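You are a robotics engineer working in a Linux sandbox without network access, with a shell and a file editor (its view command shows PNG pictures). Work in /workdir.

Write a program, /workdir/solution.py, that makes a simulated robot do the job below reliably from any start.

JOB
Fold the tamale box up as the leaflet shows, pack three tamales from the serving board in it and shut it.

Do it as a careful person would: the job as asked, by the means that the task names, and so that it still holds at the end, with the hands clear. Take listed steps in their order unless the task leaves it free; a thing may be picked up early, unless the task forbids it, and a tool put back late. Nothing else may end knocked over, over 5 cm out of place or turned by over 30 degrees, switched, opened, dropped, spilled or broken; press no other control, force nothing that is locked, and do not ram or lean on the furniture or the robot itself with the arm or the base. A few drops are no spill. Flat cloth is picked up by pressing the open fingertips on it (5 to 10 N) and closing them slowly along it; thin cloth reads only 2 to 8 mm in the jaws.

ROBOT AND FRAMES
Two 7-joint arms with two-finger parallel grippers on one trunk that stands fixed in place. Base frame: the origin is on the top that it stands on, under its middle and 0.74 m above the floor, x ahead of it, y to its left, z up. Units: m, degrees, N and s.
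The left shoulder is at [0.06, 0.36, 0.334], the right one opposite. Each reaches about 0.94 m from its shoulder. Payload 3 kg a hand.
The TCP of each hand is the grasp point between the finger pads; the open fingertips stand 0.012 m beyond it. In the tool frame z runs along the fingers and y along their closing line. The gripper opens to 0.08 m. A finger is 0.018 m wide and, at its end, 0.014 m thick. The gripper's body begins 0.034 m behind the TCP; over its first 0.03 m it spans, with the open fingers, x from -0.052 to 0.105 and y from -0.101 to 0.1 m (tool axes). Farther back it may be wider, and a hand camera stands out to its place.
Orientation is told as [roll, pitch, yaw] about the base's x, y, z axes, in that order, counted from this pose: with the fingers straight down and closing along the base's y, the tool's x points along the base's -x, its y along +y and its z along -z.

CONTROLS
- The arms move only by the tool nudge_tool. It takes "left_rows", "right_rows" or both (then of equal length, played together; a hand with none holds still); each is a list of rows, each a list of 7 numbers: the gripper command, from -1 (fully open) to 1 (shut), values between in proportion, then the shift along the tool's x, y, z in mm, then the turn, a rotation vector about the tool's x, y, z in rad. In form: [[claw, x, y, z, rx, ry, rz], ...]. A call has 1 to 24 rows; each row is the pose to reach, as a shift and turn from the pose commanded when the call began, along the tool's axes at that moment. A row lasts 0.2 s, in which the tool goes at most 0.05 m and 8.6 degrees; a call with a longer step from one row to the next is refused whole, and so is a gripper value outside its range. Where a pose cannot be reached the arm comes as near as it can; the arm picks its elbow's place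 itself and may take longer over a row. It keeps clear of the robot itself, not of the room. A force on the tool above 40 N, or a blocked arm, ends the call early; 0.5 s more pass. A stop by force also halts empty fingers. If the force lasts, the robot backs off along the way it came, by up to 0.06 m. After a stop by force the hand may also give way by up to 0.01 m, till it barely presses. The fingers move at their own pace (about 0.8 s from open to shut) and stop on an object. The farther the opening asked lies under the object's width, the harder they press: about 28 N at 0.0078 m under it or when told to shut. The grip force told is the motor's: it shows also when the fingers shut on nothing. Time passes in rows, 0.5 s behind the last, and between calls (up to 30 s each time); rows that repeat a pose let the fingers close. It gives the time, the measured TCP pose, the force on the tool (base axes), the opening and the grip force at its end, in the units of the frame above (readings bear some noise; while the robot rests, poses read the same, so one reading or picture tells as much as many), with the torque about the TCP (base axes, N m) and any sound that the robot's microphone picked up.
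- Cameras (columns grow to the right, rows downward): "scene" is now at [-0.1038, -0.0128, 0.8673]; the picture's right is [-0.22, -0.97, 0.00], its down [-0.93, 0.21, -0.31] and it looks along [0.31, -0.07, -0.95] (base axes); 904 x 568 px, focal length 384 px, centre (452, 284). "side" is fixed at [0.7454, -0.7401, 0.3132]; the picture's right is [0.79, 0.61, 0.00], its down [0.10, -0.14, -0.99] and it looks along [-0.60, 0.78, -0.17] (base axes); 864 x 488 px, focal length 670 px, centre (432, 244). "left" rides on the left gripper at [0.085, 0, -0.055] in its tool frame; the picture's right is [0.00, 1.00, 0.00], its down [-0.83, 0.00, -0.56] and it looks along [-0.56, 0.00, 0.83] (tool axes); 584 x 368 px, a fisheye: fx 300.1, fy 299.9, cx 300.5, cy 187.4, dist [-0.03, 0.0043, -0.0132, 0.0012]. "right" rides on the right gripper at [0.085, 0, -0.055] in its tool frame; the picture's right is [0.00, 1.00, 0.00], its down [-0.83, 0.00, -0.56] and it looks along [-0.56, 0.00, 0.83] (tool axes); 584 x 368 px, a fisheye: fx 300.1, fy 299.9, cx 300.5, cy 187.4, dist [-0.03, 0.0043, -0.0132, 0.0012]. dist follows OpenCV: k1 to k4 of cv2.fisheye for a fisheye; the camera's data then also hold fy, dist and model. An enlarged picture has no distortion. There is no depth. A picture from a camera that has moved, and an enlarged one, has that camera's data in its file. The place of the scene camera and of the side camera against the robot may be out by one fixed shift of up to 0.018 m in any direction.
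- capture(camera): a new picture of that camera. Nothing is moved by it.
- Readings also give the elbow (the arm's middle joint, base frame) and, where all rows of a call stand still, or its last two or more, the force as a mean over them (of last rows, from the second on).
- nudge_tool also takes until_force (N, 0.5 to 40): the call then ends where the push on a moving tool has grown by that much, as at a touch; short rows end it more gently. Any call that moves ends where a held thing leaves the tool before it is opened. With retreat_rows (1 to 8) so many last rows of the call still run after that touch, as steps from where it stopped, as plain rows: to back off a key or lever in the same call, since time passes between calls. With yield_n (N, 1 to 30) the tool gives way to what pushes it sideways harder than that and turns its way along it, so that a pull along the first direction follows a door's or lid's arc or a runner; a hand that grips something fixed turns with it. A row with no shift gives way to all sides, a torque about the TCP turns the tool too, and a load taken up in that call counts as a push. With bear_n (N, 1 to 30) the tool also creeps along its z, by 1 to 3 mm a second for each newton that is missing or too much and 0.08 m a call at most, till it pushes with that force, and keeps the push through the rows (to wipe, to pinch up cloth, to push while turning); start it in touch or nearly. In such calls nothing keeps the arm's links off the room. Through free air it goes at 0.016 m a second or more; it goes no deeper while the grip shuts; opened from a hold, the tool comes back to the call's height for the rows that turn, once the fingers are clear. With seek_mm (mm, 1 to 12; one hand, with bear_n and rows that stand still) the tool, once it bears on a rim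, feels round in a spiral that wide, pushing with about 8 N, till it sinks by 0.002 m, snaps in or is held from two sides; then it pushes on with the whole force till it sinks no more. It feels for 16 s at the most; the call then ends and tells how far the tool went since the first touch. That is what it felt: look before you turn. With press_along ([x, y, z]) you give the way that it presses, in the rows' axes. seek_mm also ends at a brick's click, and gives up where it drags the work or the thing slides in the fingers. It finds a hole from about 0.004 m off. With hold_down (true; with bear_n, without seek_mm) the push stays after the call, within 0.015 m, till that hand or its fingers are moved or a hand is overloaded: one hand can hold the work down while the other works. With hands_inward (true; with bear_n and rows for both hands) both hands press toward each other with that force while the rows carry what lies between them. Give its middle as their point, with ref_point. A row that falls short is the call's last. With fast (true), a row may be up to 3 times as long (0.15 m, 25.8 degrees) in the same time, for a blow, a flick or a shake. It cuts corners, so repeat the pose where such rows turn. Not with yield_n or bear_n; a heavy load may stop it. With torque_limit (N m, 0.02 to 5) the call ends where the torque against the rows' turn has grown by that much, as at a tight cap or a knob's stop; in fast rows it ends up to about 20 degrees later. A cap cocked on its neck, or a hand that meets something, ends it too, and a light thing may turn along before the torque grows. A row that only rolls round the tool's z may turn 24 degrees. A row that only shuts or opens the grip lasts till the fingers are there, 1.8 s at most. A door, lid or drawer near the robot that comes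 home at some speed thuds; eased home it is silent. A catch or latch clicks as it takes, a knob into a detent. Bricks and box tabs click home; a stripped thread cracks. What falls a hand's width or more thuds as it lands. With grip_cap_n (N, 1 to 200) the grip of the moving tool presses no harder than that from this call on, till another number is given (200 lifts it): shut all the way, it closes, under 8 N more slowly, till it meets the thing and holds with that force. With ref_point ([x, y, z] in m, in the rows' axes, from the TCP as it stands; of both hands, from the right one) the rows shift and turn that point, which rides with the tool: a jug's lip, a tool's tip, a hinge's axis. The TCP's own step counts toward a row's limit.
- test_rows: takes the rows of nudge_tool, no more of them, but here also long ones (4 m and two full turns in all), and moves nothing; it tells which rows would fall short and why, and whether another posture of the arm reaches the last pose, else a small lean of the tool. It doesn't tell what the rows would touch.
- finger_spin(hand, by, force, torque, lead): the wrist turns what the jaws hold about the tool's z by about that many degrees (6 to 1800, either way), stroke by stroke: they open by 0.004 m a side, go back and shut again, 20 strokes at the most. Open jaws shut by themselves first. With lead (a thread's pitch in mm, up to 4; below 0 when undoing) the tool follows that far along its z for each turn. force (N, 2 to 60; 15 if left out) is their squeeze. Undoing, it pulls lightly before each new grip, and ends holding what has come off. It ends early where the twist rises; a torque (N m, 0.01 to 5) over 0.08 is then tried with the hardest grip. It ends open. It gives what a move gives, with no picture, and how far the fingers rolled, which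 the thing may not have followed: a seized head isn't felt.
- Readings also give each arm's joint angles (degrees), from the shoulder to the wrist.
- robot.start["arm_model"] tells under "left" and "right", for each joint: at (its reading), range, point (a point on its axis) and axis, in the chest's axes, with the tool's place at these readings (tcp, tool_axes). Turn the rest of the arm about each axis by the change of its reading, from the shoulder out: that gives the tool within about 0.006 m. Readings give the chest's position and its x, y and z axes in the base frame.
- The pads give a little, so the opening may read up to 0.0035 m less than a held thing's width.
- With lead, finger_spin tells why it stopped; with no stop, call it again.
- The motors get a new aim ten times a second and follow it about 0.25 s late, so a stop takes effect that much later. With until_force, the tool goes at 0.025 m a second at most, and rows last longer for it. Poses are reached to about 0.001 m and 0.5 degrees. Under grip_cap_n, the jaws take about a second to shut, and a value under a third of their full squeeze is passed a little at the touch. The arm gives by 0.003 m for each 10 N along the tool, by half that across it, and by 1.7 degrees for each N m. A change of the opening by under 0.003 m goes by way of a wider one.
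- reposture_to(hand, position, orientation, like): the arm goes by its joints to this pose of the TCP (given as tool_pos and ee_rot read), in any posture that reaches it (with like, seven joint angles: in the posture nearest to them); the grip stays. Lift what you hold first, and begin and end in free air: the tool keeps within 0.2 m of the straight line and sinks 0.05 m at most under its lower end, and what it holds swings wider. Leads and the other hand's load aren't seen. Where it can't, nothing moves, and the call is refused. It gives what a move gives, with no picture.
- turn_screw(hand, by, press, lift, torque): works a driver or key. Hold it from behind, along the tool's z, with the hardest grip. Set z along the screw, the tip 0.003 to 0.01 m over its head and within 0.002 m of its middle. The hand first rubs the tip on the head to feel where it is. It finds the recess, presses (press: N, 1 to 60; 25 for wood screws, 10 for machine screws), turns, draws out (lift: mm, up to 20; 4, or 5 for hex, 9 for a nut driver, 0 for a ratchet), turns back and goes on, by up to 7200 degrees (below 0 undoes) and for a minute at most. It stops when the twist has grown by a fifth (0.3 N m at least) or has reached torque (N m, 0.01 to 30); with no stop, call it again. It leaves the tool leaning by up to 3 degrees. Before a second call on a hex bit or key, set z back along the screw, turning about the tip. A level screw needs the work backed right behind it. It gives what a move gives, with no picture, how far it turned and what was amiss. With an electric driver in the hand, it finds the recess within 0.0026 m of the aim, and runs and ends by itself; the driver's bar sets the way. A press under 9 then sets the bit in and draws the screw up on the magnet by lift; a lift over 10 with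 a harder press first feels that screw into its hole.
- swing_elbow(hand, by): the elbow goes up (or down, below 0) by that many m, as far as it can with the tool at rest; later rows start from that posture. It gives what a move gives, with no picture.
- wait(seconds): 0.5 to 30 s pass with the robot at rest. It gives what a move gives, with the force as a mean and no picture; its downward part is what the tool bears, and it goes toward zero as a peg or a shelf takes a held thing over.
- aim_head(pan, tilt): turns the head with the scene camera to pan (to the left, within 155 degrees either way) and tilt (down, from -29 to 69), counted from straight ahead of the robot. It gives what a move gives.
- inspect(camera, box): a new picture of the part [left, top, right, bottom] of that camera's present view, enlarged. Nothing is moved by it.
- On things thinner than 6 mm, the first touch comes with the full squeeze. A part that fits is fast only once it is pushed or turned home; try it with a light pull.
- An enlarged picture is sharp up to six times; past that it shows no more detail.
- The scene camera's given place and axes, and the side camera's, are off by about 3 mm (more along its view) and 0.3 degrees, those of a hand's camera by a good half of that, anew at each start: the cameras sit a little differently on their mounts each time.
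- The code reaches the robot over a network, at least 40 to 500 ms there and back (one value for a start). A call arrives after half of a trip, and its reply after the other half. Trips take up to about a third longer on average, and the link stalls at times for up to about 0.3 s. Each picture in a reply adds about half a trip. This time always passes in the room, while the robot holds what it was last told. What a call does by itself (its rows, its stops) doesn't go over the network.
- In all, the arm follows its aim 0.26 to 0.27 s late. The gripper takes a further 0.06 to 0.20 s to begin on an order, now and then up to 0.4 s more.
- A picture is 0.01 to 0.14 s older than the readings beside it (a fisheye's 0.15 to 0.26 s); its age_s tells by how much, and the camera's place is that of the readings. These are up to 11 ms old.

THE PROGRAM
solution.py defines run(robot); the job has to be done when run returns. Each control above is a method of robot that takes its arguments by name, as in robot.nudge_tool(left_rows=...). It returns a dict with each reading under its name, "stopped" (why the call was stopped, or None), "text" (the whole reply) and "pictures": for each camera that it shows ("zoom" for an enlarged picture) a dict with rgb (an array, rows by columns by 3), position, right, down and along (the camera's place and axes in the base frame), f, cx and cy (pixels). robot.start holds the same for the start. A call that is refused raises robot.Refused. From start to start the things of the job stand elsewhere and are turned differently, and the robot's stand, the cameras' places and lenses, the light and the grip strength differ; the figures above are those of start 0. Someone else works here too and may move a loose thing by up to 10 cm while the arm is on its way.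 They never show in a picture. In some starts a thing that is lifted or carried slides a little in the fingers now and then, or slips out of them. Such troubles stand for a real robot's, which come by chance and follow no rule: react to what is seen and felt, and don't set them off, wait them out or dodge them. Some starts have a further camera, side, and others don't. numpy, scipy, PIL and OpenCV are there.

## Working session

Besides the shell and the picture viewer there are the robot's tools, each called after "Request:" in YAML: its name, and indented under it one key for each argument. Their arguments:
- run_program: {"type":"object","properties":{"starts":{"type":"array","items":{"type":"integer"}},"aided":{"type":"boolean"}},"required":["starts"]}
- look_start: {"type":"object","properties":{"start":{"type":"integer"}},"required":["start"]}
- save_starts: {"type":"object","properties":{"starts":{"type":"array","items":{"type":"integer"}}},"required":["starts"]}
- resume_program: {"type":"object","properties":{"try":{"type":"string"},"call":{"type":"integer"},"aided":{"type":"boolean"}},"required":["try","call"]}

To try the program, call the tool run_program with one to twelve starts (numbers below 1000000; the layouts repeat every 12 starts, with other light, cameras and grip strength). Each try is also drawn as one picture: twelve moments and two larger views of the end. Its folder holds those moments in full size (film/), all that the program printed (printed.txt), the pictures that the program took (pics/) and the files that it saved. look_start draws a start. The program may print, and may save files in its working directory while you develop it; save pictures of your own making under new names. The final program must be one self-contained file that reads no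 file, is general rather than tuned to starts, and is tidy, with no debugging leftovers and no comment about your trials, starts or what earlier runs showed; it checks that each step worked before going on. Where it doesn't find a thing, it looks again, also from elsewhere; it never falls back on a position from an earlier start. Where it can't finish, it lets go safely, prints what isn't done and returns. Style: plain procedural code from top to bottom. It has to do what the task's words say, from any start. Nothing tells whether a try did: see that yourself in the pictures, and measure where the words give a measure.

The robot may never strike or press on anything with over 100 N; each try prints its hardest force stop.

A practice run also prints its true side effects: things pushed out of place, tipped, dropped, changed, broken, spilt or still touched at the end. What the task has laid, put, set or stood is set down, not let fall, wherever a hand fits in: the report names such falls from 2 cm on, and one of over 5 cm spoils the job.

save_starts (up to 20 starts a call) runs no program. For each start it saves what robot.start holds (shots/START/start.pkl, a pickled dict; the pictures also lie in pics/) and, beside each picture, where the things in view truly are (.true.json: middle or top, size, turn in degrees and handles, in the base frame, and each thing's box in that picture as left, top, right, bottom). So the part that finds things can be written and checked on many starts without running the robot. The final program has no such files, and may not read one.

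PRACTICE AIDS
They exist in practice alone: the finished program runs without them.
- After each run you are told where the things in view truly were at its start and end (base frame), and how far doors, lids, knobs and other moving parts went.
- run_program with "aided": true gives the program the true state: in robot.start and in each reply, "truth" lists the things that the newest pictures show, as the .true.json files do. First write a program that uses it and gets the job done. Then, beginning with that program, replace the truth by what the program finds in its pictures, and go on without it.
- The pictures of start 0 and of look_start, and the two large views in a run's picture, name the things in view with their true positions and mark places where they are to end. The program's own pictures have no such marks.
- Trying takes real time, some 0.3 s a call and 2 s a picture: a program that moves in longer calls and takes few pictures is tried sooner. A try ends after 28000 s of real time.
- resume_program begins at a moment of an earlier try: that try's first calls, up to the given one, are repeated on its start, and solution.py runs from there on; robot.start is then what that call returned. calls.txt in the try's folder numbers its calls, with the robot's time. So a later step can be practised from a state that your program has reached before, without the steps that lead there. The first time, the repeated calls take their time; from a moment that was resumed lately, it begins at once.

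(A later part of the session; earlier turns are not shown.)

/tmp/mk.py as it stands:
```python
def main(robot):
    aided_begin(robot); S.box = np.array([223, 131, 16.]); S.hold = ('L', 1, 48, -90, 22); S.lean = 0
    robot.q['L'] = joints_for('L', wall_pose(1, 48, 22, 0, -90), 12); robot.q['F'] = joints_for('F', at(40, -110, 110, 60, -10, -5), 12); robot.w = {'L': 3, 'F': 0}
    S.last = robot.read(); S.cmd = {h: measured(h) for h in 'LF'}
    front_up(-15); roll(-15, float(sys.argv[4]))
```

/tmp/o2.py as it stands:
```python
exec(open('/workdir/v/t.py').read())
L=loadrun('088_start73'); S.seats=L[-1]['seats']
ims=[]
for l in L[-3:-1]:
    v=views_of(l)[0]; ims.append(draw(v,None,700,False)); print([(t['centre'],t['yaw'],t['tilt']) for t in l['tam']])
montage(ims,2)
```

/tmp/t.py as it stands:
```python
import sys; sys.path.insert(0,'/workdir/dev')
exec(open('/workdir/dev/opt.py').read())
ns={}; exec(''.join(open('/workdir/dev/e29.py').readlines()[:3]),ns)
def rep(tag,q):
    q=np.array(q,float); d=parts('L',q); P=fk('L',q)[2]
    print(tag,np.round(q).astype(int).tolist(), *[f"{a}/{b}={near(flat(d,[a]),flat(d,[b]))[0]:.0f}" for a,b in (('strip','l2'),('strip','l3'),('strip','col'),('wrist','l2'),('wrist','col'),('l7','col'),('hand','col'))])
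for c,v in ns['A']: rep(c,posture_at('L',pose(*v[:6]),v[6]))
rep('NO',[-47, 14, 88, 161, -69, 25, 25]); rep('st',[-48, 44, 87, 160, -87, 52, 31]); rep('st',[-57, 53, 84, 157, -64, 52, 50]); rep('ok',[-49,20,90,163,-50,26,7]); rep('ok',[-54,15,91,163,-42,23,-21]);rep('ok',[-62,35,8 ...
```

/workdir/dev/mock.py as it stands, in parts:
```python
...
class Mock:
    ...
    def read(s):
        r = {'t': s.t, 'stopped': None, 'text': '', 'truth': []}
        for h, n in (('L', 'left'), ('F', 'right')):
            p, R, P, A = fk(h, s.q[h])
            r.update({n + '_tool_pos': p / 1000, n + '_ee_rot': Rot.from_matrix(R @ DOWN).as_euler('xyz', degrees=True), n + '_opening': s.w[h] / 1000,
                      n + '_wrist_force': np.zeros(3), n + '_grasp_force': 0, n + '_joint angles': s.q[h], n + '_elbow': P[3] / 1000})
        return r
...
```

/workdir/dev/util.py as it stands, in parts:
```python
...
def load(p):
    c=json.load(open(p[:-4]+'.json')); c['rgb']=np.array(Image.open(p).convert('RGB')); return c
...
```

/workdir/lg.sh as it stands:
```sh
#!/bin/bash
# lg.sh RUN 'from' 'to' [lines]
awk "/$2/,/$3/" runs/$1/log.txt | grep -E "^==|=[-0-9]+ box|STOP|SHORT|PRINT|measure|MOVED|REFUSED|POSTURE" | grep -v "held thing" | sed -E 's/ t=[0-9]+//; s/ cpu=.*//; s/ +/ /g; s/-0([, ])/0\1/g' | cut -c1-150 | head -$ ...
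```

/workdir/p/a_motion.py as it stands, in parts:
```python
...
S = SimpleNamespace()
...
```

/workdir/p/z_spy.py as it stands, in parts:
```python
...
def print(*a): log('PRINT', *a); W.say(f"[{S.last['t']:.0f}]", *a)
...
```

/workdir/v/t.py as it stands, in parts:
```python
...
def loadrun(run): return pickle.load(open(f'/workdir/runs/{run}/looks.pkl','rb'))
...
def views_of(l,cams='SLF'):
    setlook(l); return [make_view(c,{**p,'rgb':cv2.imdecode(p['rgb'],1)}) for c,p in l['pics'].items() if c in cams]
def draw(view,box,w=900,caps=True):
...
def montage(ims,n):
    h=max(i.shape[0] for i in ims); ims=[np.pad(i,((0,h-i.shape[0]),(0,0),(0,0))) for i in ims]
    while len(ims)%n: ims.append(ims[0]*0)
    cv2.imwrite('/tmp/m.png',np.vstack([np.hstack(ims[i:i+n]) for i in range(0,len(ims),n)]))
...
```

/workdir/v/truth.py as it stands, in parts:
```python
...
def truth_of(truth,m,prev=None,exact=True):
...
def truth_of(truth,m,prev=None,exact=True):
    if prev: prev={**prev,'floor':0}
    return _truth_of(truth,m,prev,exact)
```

```bash
cd /workdir; cat p/e_*.py
```

```text
# ---------------------------------------------------------------- the steps of the job

def raise_far_wall():
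    slide_blank(165, 115, 7)
    grip('F', OPEN)
    go('F', at(-55, -5, 60, 15), 25)
    rest_on('F', -55, -5, 15)
    grip('L', SHUT)
    go('L', at(165, 5, 100, 0, 15), 37)
    raise_panel('L', 'far', 5, 52, (0, 0, 0), (0, 28, 0), 14, 85)
    aside('L')
    lift('F', 90)
    aside('F')


def crease_far_wall():
    """Bends the far wall past upright, and draws the blank out so that there is room at its near wall."""
    pinch('L', -45, 24, 0, 0, 20, out=14, width=72)
    carry(box_pose(), 26, count=7)
    carry((227, 135, 11))
    release()
    place((213, 134, 10))


def raise_near_wall():
    if not is_near(213, 134, 10, 14, 7):
        crease_far_wall()
        S.box['far'] = 64
        locate('far')
    grip('F', SHUT)
    go('F', at(-143, -15, 80, 0, 15), 30)
    move(F=[at(-153, -15, 30, 0, 15)])
    grip('L', claw(36))
    go('L', at(70, -10, 90, -30, 10), 35)
    rest_on('L', 58, -10, -30)
    raise_panel('F', 'near', -15, 52, (0, 15, 0), (0, -4, 0), 14, 118, 155)
    go('F', pose(130, 0, 110, 30, 15), 20)
    aside('F')
    lift('L', 25)
    move(L=[at(65, -35, 95, -45, 12)])
    aside('L')


def ready_for_back_ear():
    if not is_near(*EARS_PLACE, 12, 6):
        pinch('L', -40, 22, 10, 0, 4, out=6, width=72)
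        carry(np.add(EARS_PLACE, [12, 0, 0]), 0)
        release()
        S.box['far'] = 64
        locate('far')


def fold_far_back_ear():
    ready_for_back_ear()
    grip('F', OPEN)
    go('F', at(0, -90, 90, 35), 33)
    rest_on('F', 0, -90, 35)
    bear('F', 15)
    fold_back_ear('L', 'far', 10, (6, 28, -1), 29)
    aside('L')
    lift('F', 90)
    aside('F')


def fold_near_back_ear():
    ready_for_back_ear()
    grip('L', claw(70))
    go('L', at(110, 192, 80, 0, 29), 29)
    rest_on('L', 100, 192, 0, 29)
    bear('L', 15)
    go('F', at(-20, -40, 140, 80, 5, -5), 40)
    fold_back_ear('F', 'near', 26, (87, 1, -6), 50)
    go('F', at(-20, -40, 140, 80, 5, -5), 40)
    aside('F')
    lift('L', 70)
    aside('L')


def outer_finger(x, y, z, width=0, lean_x=0, lean_y=0):
    """F's pose with the outside corner of its finger on the box's side at a point."""
    p, R = at(x, y, z, 0, lean_x, lean_y)
    return p - (width / 2 + 14) * R[:, 1], R, claw(width)


def inner_finger(y, z, width):
    """F's pose with the pad of its finger on the side away from the box at a point."""
    p, R = at(-15, y, z)
    return p + width / 2 * R[:, 1], R, claw(width)


def take_far_wall():
    if not S.hold:
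        pinch('L', 48, 22, np.interp(S.box['x'], [180, 210], [2, 10]), 0, 4, out=6, width=72, enter=-40)


def hold_for_front():
    """L holds the blank down by the far wall, with F ready ahead of the front wall."""
    take_far_wall()
    if not is_near(*FRONT_PLACE, 1, 1):
        carry(FRONT_PLACE, 0)
        bear('L', 15)
        S.hold['r'] = tip(S.aim['L'])[2] - 1.5
        grip('F', SHUT)
        go('F', outer_finger(-15, -196, 60), 10)


def fold_front_ears():
    take_far_wall()
    if S.box['far_front_ear'] < 50:
        carry((200, 88, -3), 0)
        fold_front_ear(1, 114, (93, -13, -12), 20)
    if S.box['near_front_ear'] < 50:
        carry((228, 150, 16), 8)
        fold_front_ear(-1, 132, (93, -8, -12), 8)
        go('F', at(-20, -150, 100, 45, -5, -5), 10)
    hold_for_front()


def crease_front():
    """Pushes on the front's free edge till it curls up, then pushes its outer half upright."""
    hold_for_front()
    low = skim_table('F', lambda z: outer_finger(-15, -196, z))
    y = -181.3
    move(F=[outer_finger(-15, -196, low)] * 2 + [outer_finger(-15, y, low)], step=1, settle=3)
    for _ in range(3):
        miss = 5 + force('F')[1]
        if miss < 1:
            break
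        y += min(miss / 2, 3)
        move(F=[outer_finger(-15, y, low)], step=1, settle=2)
    path = []
    for a in range(1, 15):
        c, n = cs(a * np.array([1, 1.85, 2.6]))
        path.append(outer_finger(-15, y + 109 - c @ [51.5, 7, 50.5] + a / 8, low + n @ [51.5, 7, 49]))
    move(F=path, settle=1)
    move(F=[outer_finger(-15, -150, 52), outer_finger(-15, -130, 55)], step=4, settle=1)
    move(F=[outer_finger(-15, -160, 56), outer_finger(-15, -196, 60)], step=10, settle=1)


def raise_front():
    """Pinches the front's raised half and swings the whole front up with it."""
    hold_for_front()
    move(F=[inner_finger(-190, 55, 72), inner_finger(-184, 14, 66)], step=10, settle=1)
    move(F=[inner_finger(-127 - 57 * c, 57 * n - 18, 68.4 * c) for c, n in map(cs, range(35, 91, 5))], step=6, settle=4)
    if not 1.2 < opening('F') < 5:
        raise Trouble('the front is not between the fingers')
    move(F=[(*at(-15, -75.5 - 51.5 * c, 39 + 51.5 * n), SHUT) for c, n in map(cs, range(5, 91, 5))], step=6, settle=2)
    move(F=[inner_finger(-85, 90, 25), inner_finger(-105, 90, 45), inner_finger(-130, 95, 70),
            inner_finger(-150, 120, 70), outer_finger(-15, -160, 115), outer_finger(-15, -160, 50)], step=12, settle=1)


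def roll_front():
    """Rolls the front over the ears, squeezes the double wall flat and presses its tabs into their slots."""
    hold_for_front()
    if S.box['front'] < 80:
        lead_in = [(-15, -100, 52, 0, 0, -6), (-30, -74, 62, 12, -3, -12), (-45, -54, 68, 28, -7, -15)]
    else:
        lead_in = [(-30, -100, 85, 28, -7, -15), (-45, -40, 85, 32, -7, -15)]
    for point in lead_in + [(-45, -36, 66, 32, -7, -15), (-45, -24, 58, 42, -7, -15), (-45, -22, 44, 43, -7, -12),
                            (-45, -26, 32, 38, -7, -8), (-45, -32, 22, 31, -7, -4), (-45, -42, 21.5, 21, -7, 0)]:
        move(F=[outer_finger(*point)], step=4, settle=2)

    def inside(y, z, width, closing=None):
        return (*outer_finger(-45, y, z, width, -7)[:2], claw(closing or width))

    for rise in (0, 1, 2, 3, 3, 4, 4, 4):
        move(F=[inside(-42, 22, 21), inside(-48, 24 + rise, 15), inside(-53, 24.5 + rise, 9)],
             step=2, settle=1, may_stop=True)
        grip('F', SHUT, 3, may_stop=True)
        flat = opening('F') < 11.5
        if flat:
            grip('F', claw(6), 3, may_stop=True)
            for _ in range(3):
                if tip(measured('F'))[2] > 14:
                    move(F=[inside(-53, 3, 9, 6)], step=1.5, settle=2, until_force=30)
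        move(F=[inside(-53, 20, 9, 20), inside(-38, 22, 28)], step=4, may_stop=True)
        if flat and S.clicks >= 2:
            break
    else:
        raise Trouble('the tabs do not click home')
    S.box.update(near=90, far_front_ear=90, near_front_ear=90, front=90, rim=86, inner=94)
    lift('F', 70)
    aside('F')
    carry(LIFTING_PLACE)
    release()


def lid_point(back, lid, s):
    """(y, z) of the point s along the lid from its hinge, at these angles of the back wall and the lid."""
    return np.array([74, 1.5]) + 54 * np.array(cs(back)) + s * np.array(cs(back + lid))


def on_flap(back, flap, r, width):
    """L's pose round the flap, with the fingertips r from its crease."""
    y, z = lid_point(back, 0, 137) + r * np.array(cs(back + flap))
    return (*at(-45, y, z, -180, 0, 90 - back - flap), claw(width))


def hook(back, lean, s, gap=0):
    """L's pose with one of its open fingers behind the lid, s from its hinge."""
    c, n = cs(back)
    p, R = at(-55, *(lid_point(back, 0, s) + (1.5 + gap) * np.array([n, -c])), -180, -12 * n, lean)
    return p + 38 * R[:, 1], R, claw(76)


def hold_tray_up():
    """F holds the tray up with the lid's end toward L."""
    bring_tray(*LIFTING_PLACE)
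    pinch('F', -45, 24, 0, -9, 45, hover=(25, 25))
    hoist()
    for goal in ((290, -140, 20, OVER_BOARD), (340, -300, 20, OVER_BOARD)):
        carry(goal)


def raise_back():
    start = max(S.box['back'] - S.box['floor'], 0)
    hold_tray_up()
    carry((340, -310, 20, 110, 42 - start))
    grip('L', claw(76))
    go('L', hook(start, 85 - start, 215, 28), 53)
    follow_slip()
    move(L=[hook(start, 85 - start, 144, 26)], step=12, settle=1)
    carry(LID_PLACE, count=14,
          partner=lambda t: hook(start - 4 + (97 - start) * t, 85 - start - (48 - start) * t, 143 - 9 * t))
    move(L=[hook(93 - 58 * t, 37 + 15 * t, 134 + 8 * t) for t in shares(7)], step=14, turn=4)
    move(L=[hook(35, 54, 150, 25), on_flap(35, 0, 54, 60)], step=20, settle=1)


def fold_flap():
    """L pinches the flap and bends it over, while F tips the tray to give it room."""
    if not S.hold:
        hold_tray_up()
        carry(LID_PLACE)
        grip('L', claw(60))
        go('L', on_flap(S.box['back'], S.box['flap'], 65, 60), 53)
        follow_slip('back')
    back, start = S.box['back'], max(S.box['flap'], 0)
    move(L=[on_flap(back, start, 54, 60), on_flap(back, start, 20, 60)], step=10, settle=1)
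    move(L=[on_flap(back, start, 20, width) for width in (45, 30, 15, 5)], settle=3)
    carry((340, -295, 20, 100, 20), partner=lambda t: on_flap(back * (1 - t), start + (60 - start) * t, 20, 5), count=8)
    carry((340, -285, 20, 85, -5), partner=lambda t: on_flap(0, 60 + 60 * t, 20, 5), count=8)
    carry(LID_PLACE, partner=lambda t: on_flap(back * t, 120 - 60 * t, 20, 5), count=8)
    move(L=[on_flap(back, 60, 20, 40), on_flap(back, 60, 65, 60)], step=15)
    aside('L')


def ready_for_wing():
    bring_tray(*WINGS_PLACE, on_lid=True)
    move(L=[(*S.aim['L'], SHUT)], F=[(*S.aim['F'], SHUT)])
    go('F', at(0, 40, 170, 80, 5, -5), 35)


def fold_near_wing():
    ready_for_wing()
    go('L', at(60, 216, 80, -50, 16, -15), 33)
    rest_on('L', 60, 216, -50, 16, -15)
    go('F', against([-131, 214, 60], [-X, Z], 90, 0, -2), 38)
    raise_panel('F', 'near_wing', 214, 44, (90, 0, -2), (90, -28, 1), 7, 118, 172, 12)
    lift('L', 70)
    aside('L')
    go('F', at(0, 40, 170, 80, 5, -5), 35)
    aside('F')


def fold_far_wing():
    ready_for_wing()
    go('F', at(-50, 208, 80, 52, -2, -16), 39)
    rest_on('F', -50, 208, 52, -2, -16)
    go('L', against([131, 210, 80], [X, Z], 0, 3, -5), 14)
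    raise_panel('L', 'far_wing', 210, 44, (0, 3, -5), (0, 28, -5), 14, 118, 172, 4)
    lift('F', 70)
    aside('L')
    go('F', at(60, 0, 170, 80, 5, 5), 40)
    aside('F')


def sort_tamales(view):
    """The places (-1, 0, 1 across the box) in which tamales lie well, and the others as (x, y, yaw), nearest first."""
    filled, loose = [], []
    B, origin = box_frame(S.box)
    for x, y, yaw in find_tamales(view, 200, -130, 190):
        across, along, _ = B.T @ ([x, y, 0] - origin)
        if abs(across) < 72 and abs(along) < 22 and abs(yaw - S.box['yaw']) < 14:
            filled.append(np.sign(across) if abs(across) > 22 else 0)
        else:
            loose.append((x, y, yaw))
    return filled, sorted(loose, key=lambda t: -t[0] - 3 * t[1])


def spread_tamales():
    """Pushes the two outer tamales apart with the fingers, to make room between them."""
    move(L=[(*at(0, 3, 130, -90), SHUT)], step=25, settle=1)
    confirm_place('L')
    move(L=[at(0, 3, 40, -90)], step=25)
    move(L=[at(0, 3, 9, -90)], step=6, settle=1)
    move(L=[(*at(0, 3, 9, -90), claw(width)) for width in (8, 16, 24, 32, 37, 41)], settle=3)
    move(L=[(*at(0, 3, 9, -90), claw(36)), at(0, 3, 130, -90)], step=25)


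def take_tamale(view, x, y, yaw, others):
    """Lifts a tamale seen in a view, and tells how far one end of it hangs down if it lay propped up."""
    def hand(height):
        return pose(x, y, height, yaw - 90, np.clip((90 - x) / 15, 0, 5), 6)

    room = min([99] + [np.hypot(other[0] - x, (other[1] - y) / 3) for other in others])
    wide = claw(np.clip(2 * room - 72, 42, 58))
    grip('L', wide)
    go('L', hand(130), np.interp(x, [20, 220], [55, 20]))
    (x, y, z, yaw, tilt), clear = fit_tamale([view, look('L')], x, y, yaw)
    if clear < 0.07:
        raise Trouble('a tamale is no longer where it was')
    level, sag = (18, 0) if z < 38 and abs(tilt) < 20 else (z - 6, 10 + 52 * abs(cs(tilt)[1]))
    move(L=[hand(level + 24 + sag)], step=25, settle=2)
    for low in (level, level - 9):
        move(L=[hand(low)], step=5, settle=1, until_force=8)
        if tip(measured('L'))[2] > low + 5:
            raise Trouble('a finger met something beside the tamale')
        grip('L', claw(24), 4)
        if 28 < opening('L') < 42:
            S.hold = dict(hand='L', thing='tamale')
            move(L=[hand(82 + sag)], step=15)
            return sag
        grip('L', wide, 3)
    raise Trouble('the tamale is not between the fingers')


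def put_tamale(slot, sag):
    for _ in range(3):
        move(L=[at(37 * slot, 3, 82 + sag, -90, 0, 7)], step=20, settle=1)
        if not has_moved('L'):
            break
    move(L=[at(37 * slot, 3, 34 + sag, -90, 0, 7)], step=12, settle=1)
    lay_tamale(9)
    move(L=[at(37 * slot, 3, 130, -90, 0, 7)], step=20)


def pack():
    bring_tray(*PACKING_PLACE)
    go('F', pose(470, -400, 280, 30), 15)
    for _ in range(5):
        view = close_look((200, -130, 0))
        filled, loose = sort_tamales(view)
        if len(filled) == 3:
            return
        if not loose:
            raise Trouble('no further tamale is to be seen')
        slot = next(slot for slot in (1, -1, 0) if slot not in filled)
        if slot == 0:
            spread_tamales()
        put_tamale(slot, take_tamale(view, *loose[0], loose[1:]))
        aside('L')
        locate()
    raise Trouble('the tamales do not lie side by side in the box')


def behind_lid(back, lid, x, s, yaw, lean_x, lean_y):
    """L's pose with its shut fingers against the lid from behind, their ends at x and s from its hinge."""
    slope = max(back + lid, 90 - lean_y)
    c, n = cs(slope)
    normal = np.array([0, n, -c])
    point = np.array([x, *lid_point(back, lid, 137)]) - (137 - s) * np.array([0, c, n])
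    return against(point + 1.5 * normal, [normal], yaw, lean_x, lean_y)


def astride(lid, s, width=None, lean=None):
    """L's pose over the lid's hinge: one fingertip on the lid, s from it, the other behind the back wall."""
    c, n = cs(91 + lid)
    clearance = 2.5 if lean is None else 2.5 + 14 * max(0, cs(89 - lid - lean)[1])
    touch = lid_point(91, lid, s) + clearance * np.array([n, -c])
    if lean is None:
        gap = np.array([74.8, 45]) - touch
        width, lean = np.hypot(*gap), np.degrees(np.arctan2(-gap[1], gap[0]))
    c, n = cs(lean)
    return (*at(15, *(touch + width / 2 * np.array([c, -n])), 0, 8, lean), claw(width))


def ahead(y, z, lean):
    """F's pose with the side of one open finger at a point ahead of the box."""
    p, R = against([45, y, z], [-Y], 92, 10, lean)
    return p - 46 * R[:, 1], R, claw(78)


def tucking(lid, flap, r):
    c, n = cs(91 + lid + flap)
    y, z = lid_point(91, lid, 137) + r * np.array([c, n]) + 1.5 * np.array([n, -c])
    return ahead(y, z - 2.5, -16)


def shut():
    """L lowers the lid and holds the box from behind, while F bends the flap in behind the front wall."""
    bring_tray(*PACKING_PLACE)
    locate('back', 'lid')
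    move(L=[(*S.aim['L'], SHUT)], F=[(*S.aim['F'], claw(78))])
    go('F', ahead(-86, 90, -8), 30)
    confirm_place('F')
    move(F=[ahead(-84, 20, -8), ahead(-76.5, 20, -8)], step=10, settle=1)
    back, lid = S.box['back'] - 3, S.box['lid']
    if lid < 20:
        start = behind_lid(back, 0, 39, 128, -95, 18, 16)
        go('L', shifted(start, y=22, z=60), 35)
        move(L=[shifted(start, y=22), start], step=10)
        move(L=[behind_lid(back + (91 - back) * t, 8 * t, 39, min(128, 150 - 30 * t), -95, 18 - 5 * t * t,
                           16 + 8 * min(1, 2 * t)) for t in shares(8)], step=10, settle=1)
        move(L=[behind_lid(91, 8 + 40 * t, 39 - 24 * t, 120 - 28 * t, -95 + 95 * max(0, 1.5 * t - 0.5), 13 - 5 * t, 24)
                for t in shares(12)], step=8, settle=1)
    else:
        go('L', shifted(behind_lid(back, lid, 15, 92, 0, 8, 24), y=25, z=25), 35)
        move(L=[behind_lid(back + (91 - back) * t, lid + (48 - lid) * t, 15, 92, 0, 8, 24)
                for t in np.linspace(0, 1, 6)], step=6, settle=1)
    move(L=[astride(48, 90, width, 24) for width in range(6, 79, 6)], step=6, settle=2)
    if np.linalg.norm(force('L')) > 12:
        raise Trouble('the lid does not give way')
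    move(F=[ahead(-104, 24, -10), ahead(-120, 60, -12), ahead(-118, 95, -16)], step=10)
    move(L=[astride(53, 82, 78, 26), astride(58, 72, 78, 29), astride(62, 63, 78, 33), astride(62, 62)],
         step=4, turn=2, settle=2)
    S.box.update(back=90, lid=62)
    if has_moved('F'):
        move(L=[astride(62, 62)], step=2, settle=1)
    move(F=[tucking(62, 45, 36)], step=10)
    for flap, r in ((75, 31), (90, 28), (106, 26)):
        move(F=[tucking(62, flap, r)], step=4, settle=2)
    for lid in (67, 72, 76):
        move(F=[tucking(lid, 106 - 0.3 * (lid - 62), 25)], L=[astride(lid, 62)], step=3, settle=2)
    move(F=[ahead(-100, 68, -16), ahead(-105, 120, -12)], step=10)
    move(L=[astride(lid, 62) for lid in (80, 84, 88, 91)], step=3, settle=3)
    move(L=[astride(88, 62, 76, 8)], step=3)
    lift('L', 70)
    aside('L')
    aside('F')


# what is to be done, the step that does it, and the angles that the creases must then have at least
STEPS = [
    ('raise the far wall', raise_far_wall, dict(far=33)),
    ('crease the far wall', crease_far_wall, dict(far=54)),
    ('raise the near wall', raise_near_wall, dict(near=68, near_front_ear=-25, near_back_ear=-25)),
    ('fold the far back ear in', fold_far_back_ear, dict(far=45, far_back_ear=81)),
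    ('fold the near back ear in', fold_near_back_ear, dict(near=60, near_back_ear=81)),
    ('fold the front ears in', fold_front_ears, dict(far_front_ear=50, near_front_ear=50)),
    ('crease the front', crease_front, dict(rim=24)),
    ('raise the front', raise_front, dict(front=25)),
    ('roll the front over', roll_front, dict(front=80)),
    ('raise the back wall', raise_back, dict(back=22)),
    ('fold the flap', fold_flap, dict(back=15, flap=48)),
    ('fold the near wing', fold_near_wing, dict(near_wing=85)),
    ('fold the far wing', fold_far_wing, dict(far_wing=85)),
    ('pack three tamales', pack, {}),
    ('shut the box', shut, dict(back=78, lid=82)),
]


def achieve(what, step, least):
    """Does a step, and again if need be, till the pictures show that it has worked."""
    for _ in range(6):
        try:
            step()
            S.box.update({crease: angle + 10 for crease, angle in least.items()})
            locate(*least)
            if all(S.box[crease] >= angle for crease, angle in least.items()):
                return
            print(f'Trying to {what}: the card is not bent far enough.')
        except Trouble as trouble:
            print(f'Trying to {what}: {trouble}.')
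        let_go()
        locate(*{'far': 0, **least})
    raise Unfinished('six attempts failed')


def run(robot):
    S.robot, S.last, S.hold, S.clicks = robot, robot.start, None, 0
    S.seats = {camera: np.zeros(6) for camera in 'SLF'}
    S.box = dict.fromkeys((*POSE, *PANELS), 0.0)
    set_mirror(1)
    to_do = list(STEPS)
    try:
        survey()
        while to_do:
            achieve(*to_do[0])
            del to_do[0]
        print('The box is folded, packed with three tamales and shut.')
    except (Trouble, Unfinished, robot.Refused) as reason:
        let_go()
        print(f'Stopped: {reason}. Not done:', ', '.join(what for what, _, _ in to_do) + '.')
```

```bash
cd /workdir; cat v/c1.py; cat v/t.py | head -60; python3 - <<'P'
import pickle
D=pickle.load(open('/tmp/c1a.pkl','rb'))+pickle.load(open('/tmp/c1b.pkl','rb'))
print(len(D)); 
for d in D[:5]: print(d)
P
```

```text
"""collect every logged crease measurement: candidates with share and evidence"""
exec(open('/workdir/v/t.py').read())
LONG={k.replace('near','N').replace('far','F').replace('_front_ear','fe').replace('_back_ear','be').replace('_wing','w'):k for k in PANELS}
def cases(runs):
    for run in runs:
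        try: L=loadrun(run)
        except Exception: continue
        seen=set()
        for line in open(f'/workdir/runs/{run}/log.txt'):
            m=re.match(r'\s+measure #(\d+) (\w+) share',line); cr=re.findall(r' (\w+)=(-?\d+)\((-?\d+)\)',line)
            cr=[c for c in cr if c[0] in LONG]
            if not m or not cr or m.group(1) in seen: continue
            seen.add(m.group(1)); i=int(m.group(1)); ls=L[i-len(m.group(2))+1:i+1]
            if ls[-1]['box']['up']>5 or 'lid' in [c[0] for c in cr]: continue
            yield run,i,ls,{LONG[a]:float(c) for a,b,c in cr}
if __name__=='__main__':
    runs=sorted(r.split('/')[-1] for p in sys.argv[2:] for r in glob.glob(f'/workdir/runs/{p}_*')); out=[]
    for run,i,ls,true in cases(runs):
        S.seats=ls[-1]['seats']; views=[v for l in ls for v in views_of(l)]; off=4 if len(ls)>1 else 15
        T=truth_of(ls[-1]['truth'],ls[-1]['m'],exact=False); guess=dict(ls[-1]['box'])
        if np.hypot(T['x']-guess['x'],T['y']-guess['y'])>15: guess.update({k:T[k] for k in('x','y','yaw')})
        def refined(box,*free): return fit(views,box,dict(x=5,y=5,yaw=2,**dict.fromkeys(free,3)),spans=(6,3,2,2))
        box=fit(views,guess,dict(x=off,y=off,yaw=off/3),spans=(off-1,.6*off,5,3))[0]
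        for crease in true:
            cands=[refined(c,crease) for c in (box,scan(views,box,**{crease:np.arange(-20,131,3)}),{**box,crease:true[crease]},{**box,crease:0 if true[crease]>20 else 90})]
            out.append((run,i,ls[-1]['tag'],crease,true[crease],[(c[crease],s,evidence(views,c,crease)) for c,s in cands]))
            box=cands[2][0]
    pickle.dump(out,open(sys.argv[1],'wb')); print(len(out))
import pickle,sys,glob,time,collections
exec(''.join(open('/workdir/p/'+f).read() for f in ('a_motion.py','b_vision.py','c_track.py')))
exec(open('/workdir/v/truth.py').read())
S.robot=SimpleNamespace(start=pickle.load(open('/workdir/shots/0/start.pkl','rb')))
def loadrun(run): return pickle.load(open(f'/workdir/runs/{run}/looks.pkl','rb'))
def setlook(l):
    global measured,reading
    S.mirror=l['m']; S.M=np.diag([1.,l['m'],1])
    measured=lambda h:l['tool'][h]
    reading=lambda h,k:l['q'][h] if k=='joint angles' else l['w'][h]/1000
def views_of(l,cams='SLF'):
    setlook(l); return [make_view(c,{**p,'rgb':cv2.imdecode(p['rgb'],1)}) for c,p in l['pics'].items() if c in cams]
def draw(view,box,w=900,caps=True):
    im=np.ascontiguousarray(view.data['rgb'][...,::-1]); k=w/im.shape[1]
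    if caps:
        h,ww=im.shape[:2]; d=view.data; u,v=np.meshgrid((np.arange(0,ww,4)-d['cx'])/d['f'],(np.arange(0,h,4)-d['cy'])/d['f']); r=np.hypot(u,v)+1e-9
        ray=unit((np.stack([u/r*np.sin(r),v/r*np.sin(r),np.cos(r)],2) if d.get('model') else np.stack([u,v,u*0+1],2))@view.axes.T)
        hid=cv2.resize(hidden(view,view.eye+ray*np.where(ray[...,2:]<-.05,view.eye[2]/-np.minimum(ray[...,2:],-.05),2000)).astype(np.uint8),(ww,h))>0
        im[hid]=im[hid]*0.8+np.array([50,0,0])
    im=cv2.resize(im,None,fx=k,fy=k,interpolation=cv2.INTER_AREA)
    if box:
        keep,points,out=silhouette(view,frames(box),3); offset,clear,_=edge_offsets(view,points,out,2)
        for p,o,c in zip((pixels(view,points)+.5)*k-.5,offset,clear):
            if np.isfinite(c): cv2.circle(im,tuple(np.int32(p*16)),20,(0,255,0) if abs(o)<1.5 and c>.5 else (0,0,255),-1,cv2.LINE_AA,4)
    return im
def montage(ims,n):
    h=max(i.shape[0] for i in ims); ims=[np.pad(i,((0,h-i.shape[0]),(0,0),(0,0))) for i in ims]
    while len(ims)%n: ims.append(ims[0]*0)
    cv2.imwrite('/tmp/m.png',np.vstack([np.hstack(ims[i:i+n]) for i in range(0,len(ims),n)]))
def calib(L):
    S.seats={c:np.zeros(6) for c in 'SLF'}
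    vs=[v for l in L[:4] for v in views_of(l)]; T=truth_of(L[0]['truth'],L[0]['m'],truth_of(L[2]['truth'],L[0]['m']))
    b=search(vs[0],{**dict.fromkeys((*POSE,*PANELS),0.),'x':200,'y':100},160,45)
    b=fit(vs[:1],b,dict(x=20,y=20,yaw=5))[0]
    bh=fit(vs[1:],b,dict(x=30,y=30,yaw=5),spans=(25,18,12,8,5,3))[0]
    S.seats['S'][:2]+=[bh['x']-b['x'],bh['y']-b['y']]; correct(vs[0])
    return vs,fit(vs,bh,dict(x=20,y=20,yaw=5),spans=(6,4,3,2,2,2),cameras='SLF')[0],T
519
('088_start47', 16, 'raise the far wall', 'far', 41.0, [(np.float64(41.76342932875985), np.float64(0.9740932642487047), np.float64(17.318063143332363)), (np.float64(41.76342932875985), np.float64(0.9740932642487047), np.float64(17.318063143332363)), (np.float64(41.57097139537888), np.float64(0.9740932642487047), np.float64(17.33405720603452)), (np.float64(9.066678888682551), np.float64(0.9473684210526315), np.float64(14.618199490178062))])
('088_start47', 19, 'crease the far wall', 'far', 65.0, [(np.float64(65.51537277738997), np.float64(0.9766355140186916), np.float64(18.690885992857183)), (np.float64(65.51537277738997), np.float64(0.9766355140186916), np.float64(18.690885992857183)), (np.float64(65.53431963502301), np.float64(0.9766355140186916), np.float64(18.677683451418545)), (np.float64(-9.340668631923586), np.float64(0.919431279620853), np.float64(11.93857579116722))])
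('088_start47', 22, 'raise the near wall', 'near', 79.0, [(np.float64(77.86955118698798), np.float64(0.8930041152263375), np.float64(14.62510635039224)), (np.float64(77.8980715208284), np.float64(0.8888888888888888), np.float64(14.627977814581579)), (np.float64(77.8980715208284), np.float64(0.8888888888888888), np.float64(14.627977814581579)), (np.float64(0.17276099098180892), np.float64(0.6859504132231405), np.float64(-8.939507165418295))])
('088_start47', 22, 'raise the near wall', 'near_front_ear', -16.0, [(np.float64(-15.543493898691528), np.float64(0.9012345679012346), np.float64(5.560923382698444)), (np.float64(-15.474078540137405), np.float64(0.9012345679012346), np.float64(5.572428162085946)), (np.float64(-15.589699001245512), np.float64(0.9012345679012346), np.float64(5.548669464268564)), (np.float64(90.0), np.float64(0.851528384279476), np.float64(-0.606074507145753))])
('088_start47', 22, 'raise the near wall', 'near_back_ear', -16.0, [(np.float64(-14.861621043312482), np.float64(0.897119341563786), np.float64(4.827612165131986)), (np.float64(-14.832189848932876), np.float64(0.8930041152263375), np.float64(4.822416684930932)), (np.float64(-14.892362253138458), np.float64(0.897119341563786), np.float64(4.831916398364773)), (np.float64(90.0), np.float64(0.8874458874458875), np.float64(-1.2363220484399386))])
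```

```bash
cd /workdir; cat v/mock2.py; cat v/o2.py; cat v/mk.py; cat v/ed.py
```

```text
"""kinematic dry run of the final code with stubbed vision"""
import sys,pickle; sys.path.insert(0,'/workdir/dev')
import mock, numpy as np
from scipy.spatial.transform import Rotation as Rot
def between(a, b, t): return a[0] + (b[0] - a[0]) * t, a[1] @ Rot.from_rotvec(Rot.from_matrix(a[1].T @ b[1]).as_rotvec() * t).as_matrix()
mock.between=between; mock.DOWN=np.diag([-1.,1,-1])
exec(open('/tmp/final.py').read())
robot=mock.Mock(372); robot.start['arm_model']=pickle.load(open('/workdir/shots/0/start.pkl','rb'))['arm_model']
def caller():
    f = sys._getframe(2)
    while f.f_code.co_name in ('move_one', 'grip', 'move', 'go', 'aside', 'lift', 'carry'): f = f.f_back
    return f'{f.f_code.co_name}:{f.f_lineno}'
_move,_go=move,go
def move(**k):
    MODE[0]=None if sys._getframe(1).f_code.co_name in('carry','rock') or sys._getframe(2).f_code.co_name in('carry','rock') else 'move'; _move(**k); bad=robot.report()
    if bad: print(caller(),bad)
def go(*a):
    MODE[0]='go'; _go(*a); bad=robot.report()
    if bad: print(caller(),'go',bad)
def find_blank(): place((139,133,6))
look=close_look=lambda *a:None
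calibrate=lambda v:True
LEAF=[None,(340,200,0)]
find_leaflet=lambda v:LEAF.pop()
TYP=dict(far=64,near=80,back=35,flap=57,near_front_ear=-18,near_back_ear=-18)
def locate(*a):
    for k in a:
        if k in TYP and not (S.box[k]>55 and 'ear' in k) and not (k=='back' and S.box['lid']>80): S.box[k]=TYP[k]
_release=release
def release():
    lean=S.hold['lean']; _release()
    if S.box['front']<80: S.box['x']-=12
_note=robot.note
def note(hands):
    _note(hands)
    if not hasattr(S,'box'): return
    marks=placed(frames(S.box)); marks=marks[marks[:,2]>8]
    if len(marks) and MODE[0]:
        for h in hands:
            b=mock.parts(h,robot.q[h],robot.w[h])['hand']; b=b if MODE[0]=='go' else b[:20]
            D=np.linalg.norm(b[:,None,:3]-marks[None],axis=2)-b[:,None,3]; d=D.min()
            if d<robot.worst.get(h+'card',(99,))[0]: robot.worst[h+'card']=(d,MODE[0]+str(D.min(1).argmin()))
robot.note=note; MODE=[None]; mock.LIMIT['card']=6
follow_slip=locate
has_moved=lambda h:False
_opening=opening
def opening(h):
    w=_opening(h); return 33.5 if abs(w-24)<.01 else max(w,2.6)
TAM=[({1,-1,0},[]),({1,-1},[(14,-195,5)]),({1},[(155,-195,0)]),(set(),[(235,-195,0)])]
sort_tamales=lambda v:TAM.pop()
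fit_tamale=lambda v,x,y,yaw:((x,y,22,yaw,0),.1)
find_tamales=lambda v,x,y,r:[(x,y,0)]
def bear(h,n): move_one(h,[shifted(S.aim[h],z=-3)])
_achieve=achieve
def achieve(what,step,least):
    print('==',what,int(robot.t)); S.clicks=2; _achieve(what,step,least)
    if len(sys.argv)>1 and sys.argv[1]=='letgo': print('  let_go'); let_go()
run(robot)
import sys; sys.path.insert(0,'/workdir/v')
from o1 import *
def score(folder,side,v,verbose=False,pinch=False,W=70):
    holder='L' if folder=='F' else 'F'
    g['place'](v[:3]); S.box.update(far=90+v[10] if pinch else 64,near=80,far_front_ear=0,near_front_ear=-18,far_back_ear=0,near_back_ear=90 if side>0 else -18)
    path=sweep(side,64 if side>0 else 80,v[3:6])
    if pinch: hp=g['on_wall'](dict(hand='L',y=v[8],r=22,lean=v[10],lean_y=v[11])); W=3
    else: hp=g['at'](v[7],v[8],3,*v[9:12])
    q={folder:g['joints_for'](folder,path[0],v[6])}; up=g['shifted'](hp,z=70); q[holder]=g['joints_for'](holder,up,v[12])
    w={holder:W,folder:0}; worst={}
    marks=g['placed'](g['frames'](S.box)); marks=marks[(marks[:,2]>8)]
    def note(qq,hands):
        for k,val in mock.clear(qq,w,360,hands).items():
            if k not in worst or val[0]<worst[k][0]: worst[k]=val
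        for h in hands:
            b=mock.parts(h,qq[h],w[h])['hand']; b=b if h==holder and not pinch else b[:20]
            d=(np.linalg.norm(b[:,None,:3]-marks[None],axis=2)-b[:,None,3]).min()
            if d<worst.get(h+'card',(999,))[0]: worst[h+'card']=(d,'')
    note({holder:q[holder],folder:robot.q[folder]},holder)
    q[holder]=kin.ik(holder,hp,q[holder])
    if q[holder] is None: return 1e3
    for i,p in enumerate(path):
        q[folder]=kin.ik(folder,p,q[folder])
        if q[folder] is None: return 1e3
        note(q,'LF' if i==0 else folder)
    m={k:(val[0]-LIM.get(k,LIM.get(k[1:])))*(2 if 'lim' in k else 1) for k,val in worst.items()}
    if verbose: print(' '.join(f'{k}={val[0]:.0f}({val[1]})' for k,val in worst.items() if m[k]<20),{h:np.round(q[h]).astype(int).tolist() for h in q})
    return sum(np.exp(-min(x,60)/8) if x>-16 else np.exp(2)*(1+(-16-x)/8) for x in m.values())
if __name__=='__main__':
    which=sys.argv[1]; t=time.time()
    if which=='pinch':
        lo=[170,72,-8,-30,-22,-20,0,0,-50,-120,-25,-20,0]; hi=[225,135,14,120,15,12,60,110,50,60,10,20,60]
        for v0 in ([200,80,0,70,-10,0,38,58,-45,-30,-10,0,35],[200,80,0,10,-10,0,38,58,48,-30,-10,0,25],[200,80,0,10,-10,0,38,58,-45,-30,-10,0,25]):
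            s,v=search(lambda v:score('F',-1,v,pinch=True),v0,[8,6,3,15,4,4,8,12,20,15,5,5,8],lo,hi); print(round(s,2),np.round(v).astype(int).tolist()); score('F',-1,v,True,pinch=True)
    else:
        lo=[170,72,-8,-30,-22,-20,0,0,-170,-120,-10,-20,0]; hi=[225,135,14,120,15,12,60,110,200,60,30,20,60]
        for v0 in ([185,80,0,70,-5,0,38,58,-130,-10,10,0,35],[200,80,0,70,-5,0,38,58,-20,0,5,0,35],[185,80,0,80,-5,0,38,100,190,0,25,0,25]):
            s,v=search(lambda v:score('F',-1,v),v0,[8,6,3,15,4,4,8,12,20,15,5,5,8],lo,hi); print(round(s,2),np.round(v).astype(int).tolist()); score('F',-1,v,True)
    print(time.time()-t)
"""harness: kinematic run of single steps"""
import sys,pickle; sys.path.insert(0,'/workdir/dev')
import mock, numpy as np
from scipy.spatial.transform import Rotation as Rot
def between(a, b, t): return a[0] + (b[0] - a[0]) * t, a[1] @ Rot.from_rotvec(Rot.from_matrix(a[1].T @ b[1]).as_rotvec() * t).as_matrix()
mock.between=between; mock.DOWN=np.diag([-1.,1,-1]); mock.print=lambda *a:None
SRC=open('/tmp/final.py').read()
def fresh(subs=(),box=(176,-22,-3),**angles):
    src=SRC
    for a,b in subs:
        assert a in src,a
        src=src.replace(a,b)
    g={}; exec(src,g); S=g['S']
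    robot=mock.Mock(365); robot.start['arm_model']=pickle.load(open('/workdir/shots/0/start.pkl','rb'))['arm_model']
    S.robot,S.last,S.hold,S.clicks=robot,robot.start,None,2
    S.box=dict.fromkeys((*g['POSE'],*g['PANELS']),0.0); S.box.update(angles); g['place'](box); g['set_mirror'](1)
    g.update(look=lambda *a:None,close_look=lambda *a:None,locate=lambda *a:None,follow_slip=lambda *a:None,has_moved=lambda h:False)
    o=g['opening']; g['opening']=lambda h:33.5 if abs(o(h)-24)<.01 else max(o(h),2.6)
    g['bear']=lambda h,n:None
    g['aside']('L'); g['aside']('F'); robot.report()
    return g,robot
def worst(robot,keys=None):
    w=robot.worst; robot.worst={}
    return ' '.join(f"{k}={v[0]:.0f}({v[1]})" for k,v in w.items() if v[0]<mock.LIMIT.get(k,mock.LIMIT.get(k[1:]))+8)
def sub(f,a,b,n=1):
    s=open(f).read(); assert s.count(a)==n,(f,a,s.count(a)); open(f,'w').write(s.replace(a,b))
def between(f,a,b,new):
    s=open(f).read(); i=s.index(a); j=s.index(b,i); open(f,'w').write(s[:i]+new+s[j:])
A,B,C,D,E=('/workdir/p/'+n for n in('a_motion.py','b_vision.py','c_track.py','d_handle.py','e_steps.py'))
```

```bash
cd /workdir; python3 - <<'P'
import pickle,numpy as np,collections
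D=pickle.load(open('/tmp/c1a.pkl','rb'))+pickle.load(open('/tmp/c1b.pkl','rb'))
for k in (0,0.002,0.005,0.01,0.02,0.05,1000):
    bad=collections.Counter(); badw=collections.Counter()
    for run,i,tag,cr,T,c in D:
        f=lambda x:x[1]+k*x[2]
        a=max(c[:2],key=f)[0]
        if abs(a-T)>10: bad[cr]+=1
        a=max([c[1],c[3]],key=f)[0]
        if abs(a-T)>10: badw[cr]+=1
    print(k,sum(bad.values()),dict(bad),'| wrong prior',sum(badw.values()),dict(badw))
print()
for run,i,tag,cr,T,c in D:
    f=lambda x:x[1]+0.02*x[2]
    a=max(c[:2],key=f)[0]; b=max(c[:2],key=lambda x:x[1])[0]; d=max([c[1],c[3]],key=f)[0]
    if abs(a-T)>10 or abs(b-T)>10 or abs(d-T)>10: print(run,i,tag,cr,T,' '.join(f'({x[0]:.0f},{x[1]:.2f},{x[2]:.1f})' for x in c))
P
```

```text
0 13 {'far': 1, 'near_back_ear': 2, 'front': 2, 'back': 6, 'near_wing': 2} | wrong prior 38 {'front': 7, 'near_front_ear': 8, 'near_back_ear': 11, 'near_wing': 5, 'far': 1, 'back': 6}
0.002 14 {'near_wing': 5, 'far': 1, 'front': 2, 'back': 6} | wrong prior 23 {'front': 7, 'near_back_ear': 1, 'near_wing': 5, 'near_front_ear': 3, 'far': 1, 'back': 6}
0.005 12 {'near_wing': 5, 'front': 1, 'back': 6} | wrong prior 20 {'front': 7, 'near_wing': 5, 'near_front_ear': 1, 'far': 1, 'back': 6}
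0.01 12 {'near_wing': 5, 'front': 1, 'back': 6} | wrong prior 19 {'front': 7, 'near_wing': 5, 'far': 1, 'back': 6}
0.02 12 {'near_wing': 5, 'front': 1, 'back': 6} | wrong prior 19 {'front': 7, 'near_wing': 5, 'far': 1, 'back': 6}
0.05 13 {'near_wing': 5, 'front': 2, 'back': 6} | wrong prior 19 {'front': 7, 'near_wing': 5, 'far': 1, 'back': 6}
1000 13 {'near_wing': 5, 'front': 2, 'back': 6} | wrong prior 19 {'front': 7, 'near_wing': 5, 'far': 1, 'back': 6}

088_start47 33 raise the front front 38.0 (42,0.38,5.7) (15,0.26,3.0) (42,0.38,5.7) (0,0.24,1.0)
088_start81 55 fold the near wing near_wing 95.0 (96,0.99,11.8) (76,0.99,12.9) (96,0.99,11.8) (0,0.85,-9.0)
088_start82 30 raise the front front 37.0 (37,0.33,2.1) (14,0.31,2.4) (39,0.31,1.3) (0,0.32,1.5)
094_start106 29 fold the near back ear in far 46.0 (45,0.76,8.4) (26,0.77,7.5) (45,0.76,8.4) (13,0.74,6.6)
094_start106 35 fold the near back ear in near_back_ear 2.0 (91,0.80,-1.4) (1,0.80,2.8) (1,0.80,2.8) (90,0.80,-1.4)
094_start106 46 raise the front front 38.0 (38,0.34,-2.3) (-1,0.34,-1.6) (38,0.34,-1.6) (0,0.34,-1.4)
094_start106 65 raise the back wall back -1.0 (10,0.81,17.5) (10,0.81,17.4) (10,0.81,17.0) (90,0.47,-18.4)
094_start106 116 fold the flap back -0.0 (14,0.78,30.1) (14,0.78,30.0) (5,0.75,15.0) (90,0.39,-23.9)
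094_start106 131 fold the flap back -0.0 (15,0.78,31.2) (15,0.79,31.3) (4,0.73,14.7) (90,0.39,-24.0)
094_start106 137 fold the flap back -2.0 (11,0.77,29.5) (11,0.77,29.4) (9,0.75,25.6) (94,0.47,-18.2)
094_start106 152 fold the flap back -0.0 (13,0.80,31.6) (13,0.80,31.6) (6,0.75,15.8) (90,0.39,-24.2)
094_start106 167 fold the flap back -0.0 (15,0.79,30.7) (15,0.80,30.8) (4,0.73,14.3) (90,0.38,-24.4)
094_start122 37 fold the near back ear in near_back_ear 3.0 (91,0.91,-1.2) (4,0.91,4.0) (4,0.91,4.0) (90,0.91,-1.1)
086_start48 36 raise the front front 36.0 (39,0.42,6.1) (14,0.36,3.2) (39,0.41,6.2) (1,0.36,1.7)
086_start49 47 fold the near wing near_wing 96.0 (96,0.99,12.4) (76,1.00,13.5) (97,0.99,11.7) (0,0.86,-9.0)
086_start49 48 fold the near wing near_wing 96.0 (76,1.00,13.8) (76,1.00,13.7) (97,1.00,11.4) (0,0.86,-9.0)
086_start49 51 fold the near wing near_wing 100.0 (96,1.00,10.5) (76,1.00,13.8) (101,1.00,11.5) (0,0.86,-9.0)
086_start50 52 fold the near wing near_wing 94.0 (96,0.97,11.7) (76,0.97,13.2) (94,0.97,11.8) (0,0.84,-8.9)
087_start47 33 raise the front front 37.0 (40,0.38,6.8) (12,0.31,0.1) (40,0.38,6.8) (-0,0.31,-1.1)
092_start82 36 raise the front front 38.0 (39,0.33,2.1) (13,0.34,0.0) (39,0.32,2.1) (0,0.29,-0.7)
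092_start82 42 raise the front front 36.0 (36,0.33,2.2) (13,0.33,0.4) (36,0.33,1.9) (0,0.33,0.4)
```

```bash
cd /workdir; export OMP_NUM_THREADS=1; ./lg.sh 094_start106 '== crease the front' '== roll' 40 | cut -c1-220; cat > /tmp/a.py <<'P'
exec(open('/workdir/v/t.py').read())
L=loadrun('094_start106'); ls=L[44:47]; S.seats=ls[-1]['seats']
views=[v for l in ls for v in views_of(l)]
T=truth_of(ls[-1]['truth'],ls[-1]['m'],exact=False)
print({k:round(v) for k,v in ls[-1]['box'].items()}); print({k:round(v) for k,v in T.items() if k in ls[-1]['box']})
montage([draw(v,ls[-1]['box'],600) for v in views]+[draw(v,T,600) for v in views],3)
P
python3 /tmp/a.py
```

```text
== crease the front.4
crease_front:1278 F=-16,-178,45 f=-1,-3,0 w=0.2 | front=7 rim=23 inner=14 box=225,136,16
crease_front:1279 F=-15,-144,56 f=0,-3,4 w=0.2 | rim=71 box=225,136,16
crease_front:1280 F=-15,-210,61 f=1,-1,0 w=0.2 | rim=34 box=225,136,16
 measure #43 SLF share=0.58 err [0.7 0.1 0.0 -0.0 0.0] rim=33(34)
== raise the front.1
raise_front:1287 F=-15,-126,39 f=2,2,-1 w=2.6 | front=6 rim=69 inner=14 box=225,135,16
raise_front:1290 F=-15,-76,90 f=0,-3,-3 w=2.6 | N=63 Ffe=89 Nfe=85 front=81 rim=14 inner=-6 box=223,135,16 tilt=1
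raise_front:1291 F=-15,-174,50 f=0,0,0 w=0.0 | Ffe=85 Nfe=60 front=38 rim=35 inner=2 box=223,135,16
 measure #46 SLF share=0.35 err [1.3 0.4 0.2 -0.0 -0.0] front=-1(38)
PRINT Trying to raise the front: the card is not bent far enough.
let_go:1134 L=86,49,21 f=3,3,13 w=2.8 | front=36 box=205,134,8
release:1008 L=96,48,19 f=0,0,0 w=60.4 | F=59 Ffe=62 box=195,132,8
 measure #47 S share=0.70 err [0.2 0.4 -0.1] F=57(59) front=39(36)
 measure #49 SL share=0.51 err [0.1 0.2 -0.1] 
 measure #49 SL share=0.13 err [-18.6 -2.6 -4.8] 
pinch:962 L=84,49,23 f=0,0,3 w=2.9 | F=92 Ffe=73 box=193,133,9
hold_for_front:1243 L=87,48,23 f=0,0,0 w=2.4 | F=89 front=10 box=227,132,16
raise_front:1287 F=-15,-127,39 f=1,-2,1 w=2.6 | front=15 rim=64 inner=11 box=226,131,16
raise_front:1290 F=-15,-76,88 f=2,-3,-6 w=2.6 | N=58 Ffe=89 Nfe=86 front=84 rim=10 inner=-7 back=3 box=225,130,15 up=5 tilt=3
raise_front:1291 F=-15,-174,50 f=0,0,1 w=0.0 | Ffe=85 Nfe=60 front=38 rim=33 box=227,131,16
 measure #52 SLF share=0.34 err [1.2 0.2 0.1 -0.0 -0.0] front=38(38)
== roll the front over.7
{'x': 227, 'y': 132, 'yaw': 16, 'up': 0, 'pitch': 0, 'floor': 0, 'far': 90, 'near': 80, 'far_front_ear': 66, 'near_front_ear': 60, 'far_back_ear': 92, 'near_back_ear': 91, 'front': 35, 'rim': 33, 'inner': 0, 'back': 0, 'lid': 0, 'far_wing': 0, 'near_wing': 0, 'flap': 0}
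{'x': 223, 'y': 135, 'yaw': 16, 'up': 0, 'pitch': 0, 'floor': 0, 'far': 89, 'near': 63, 'far_front_ear': 85, 'near_front_ear': 60, 'far_back_ear': 92, 'near_back_ear': 2, 'front': 38, 'rim': 35, 'inner': 2, 'back': 0, 'lid': 0, 'far_wing': 0, 'near_wing': 0, 'flap': 0}
```

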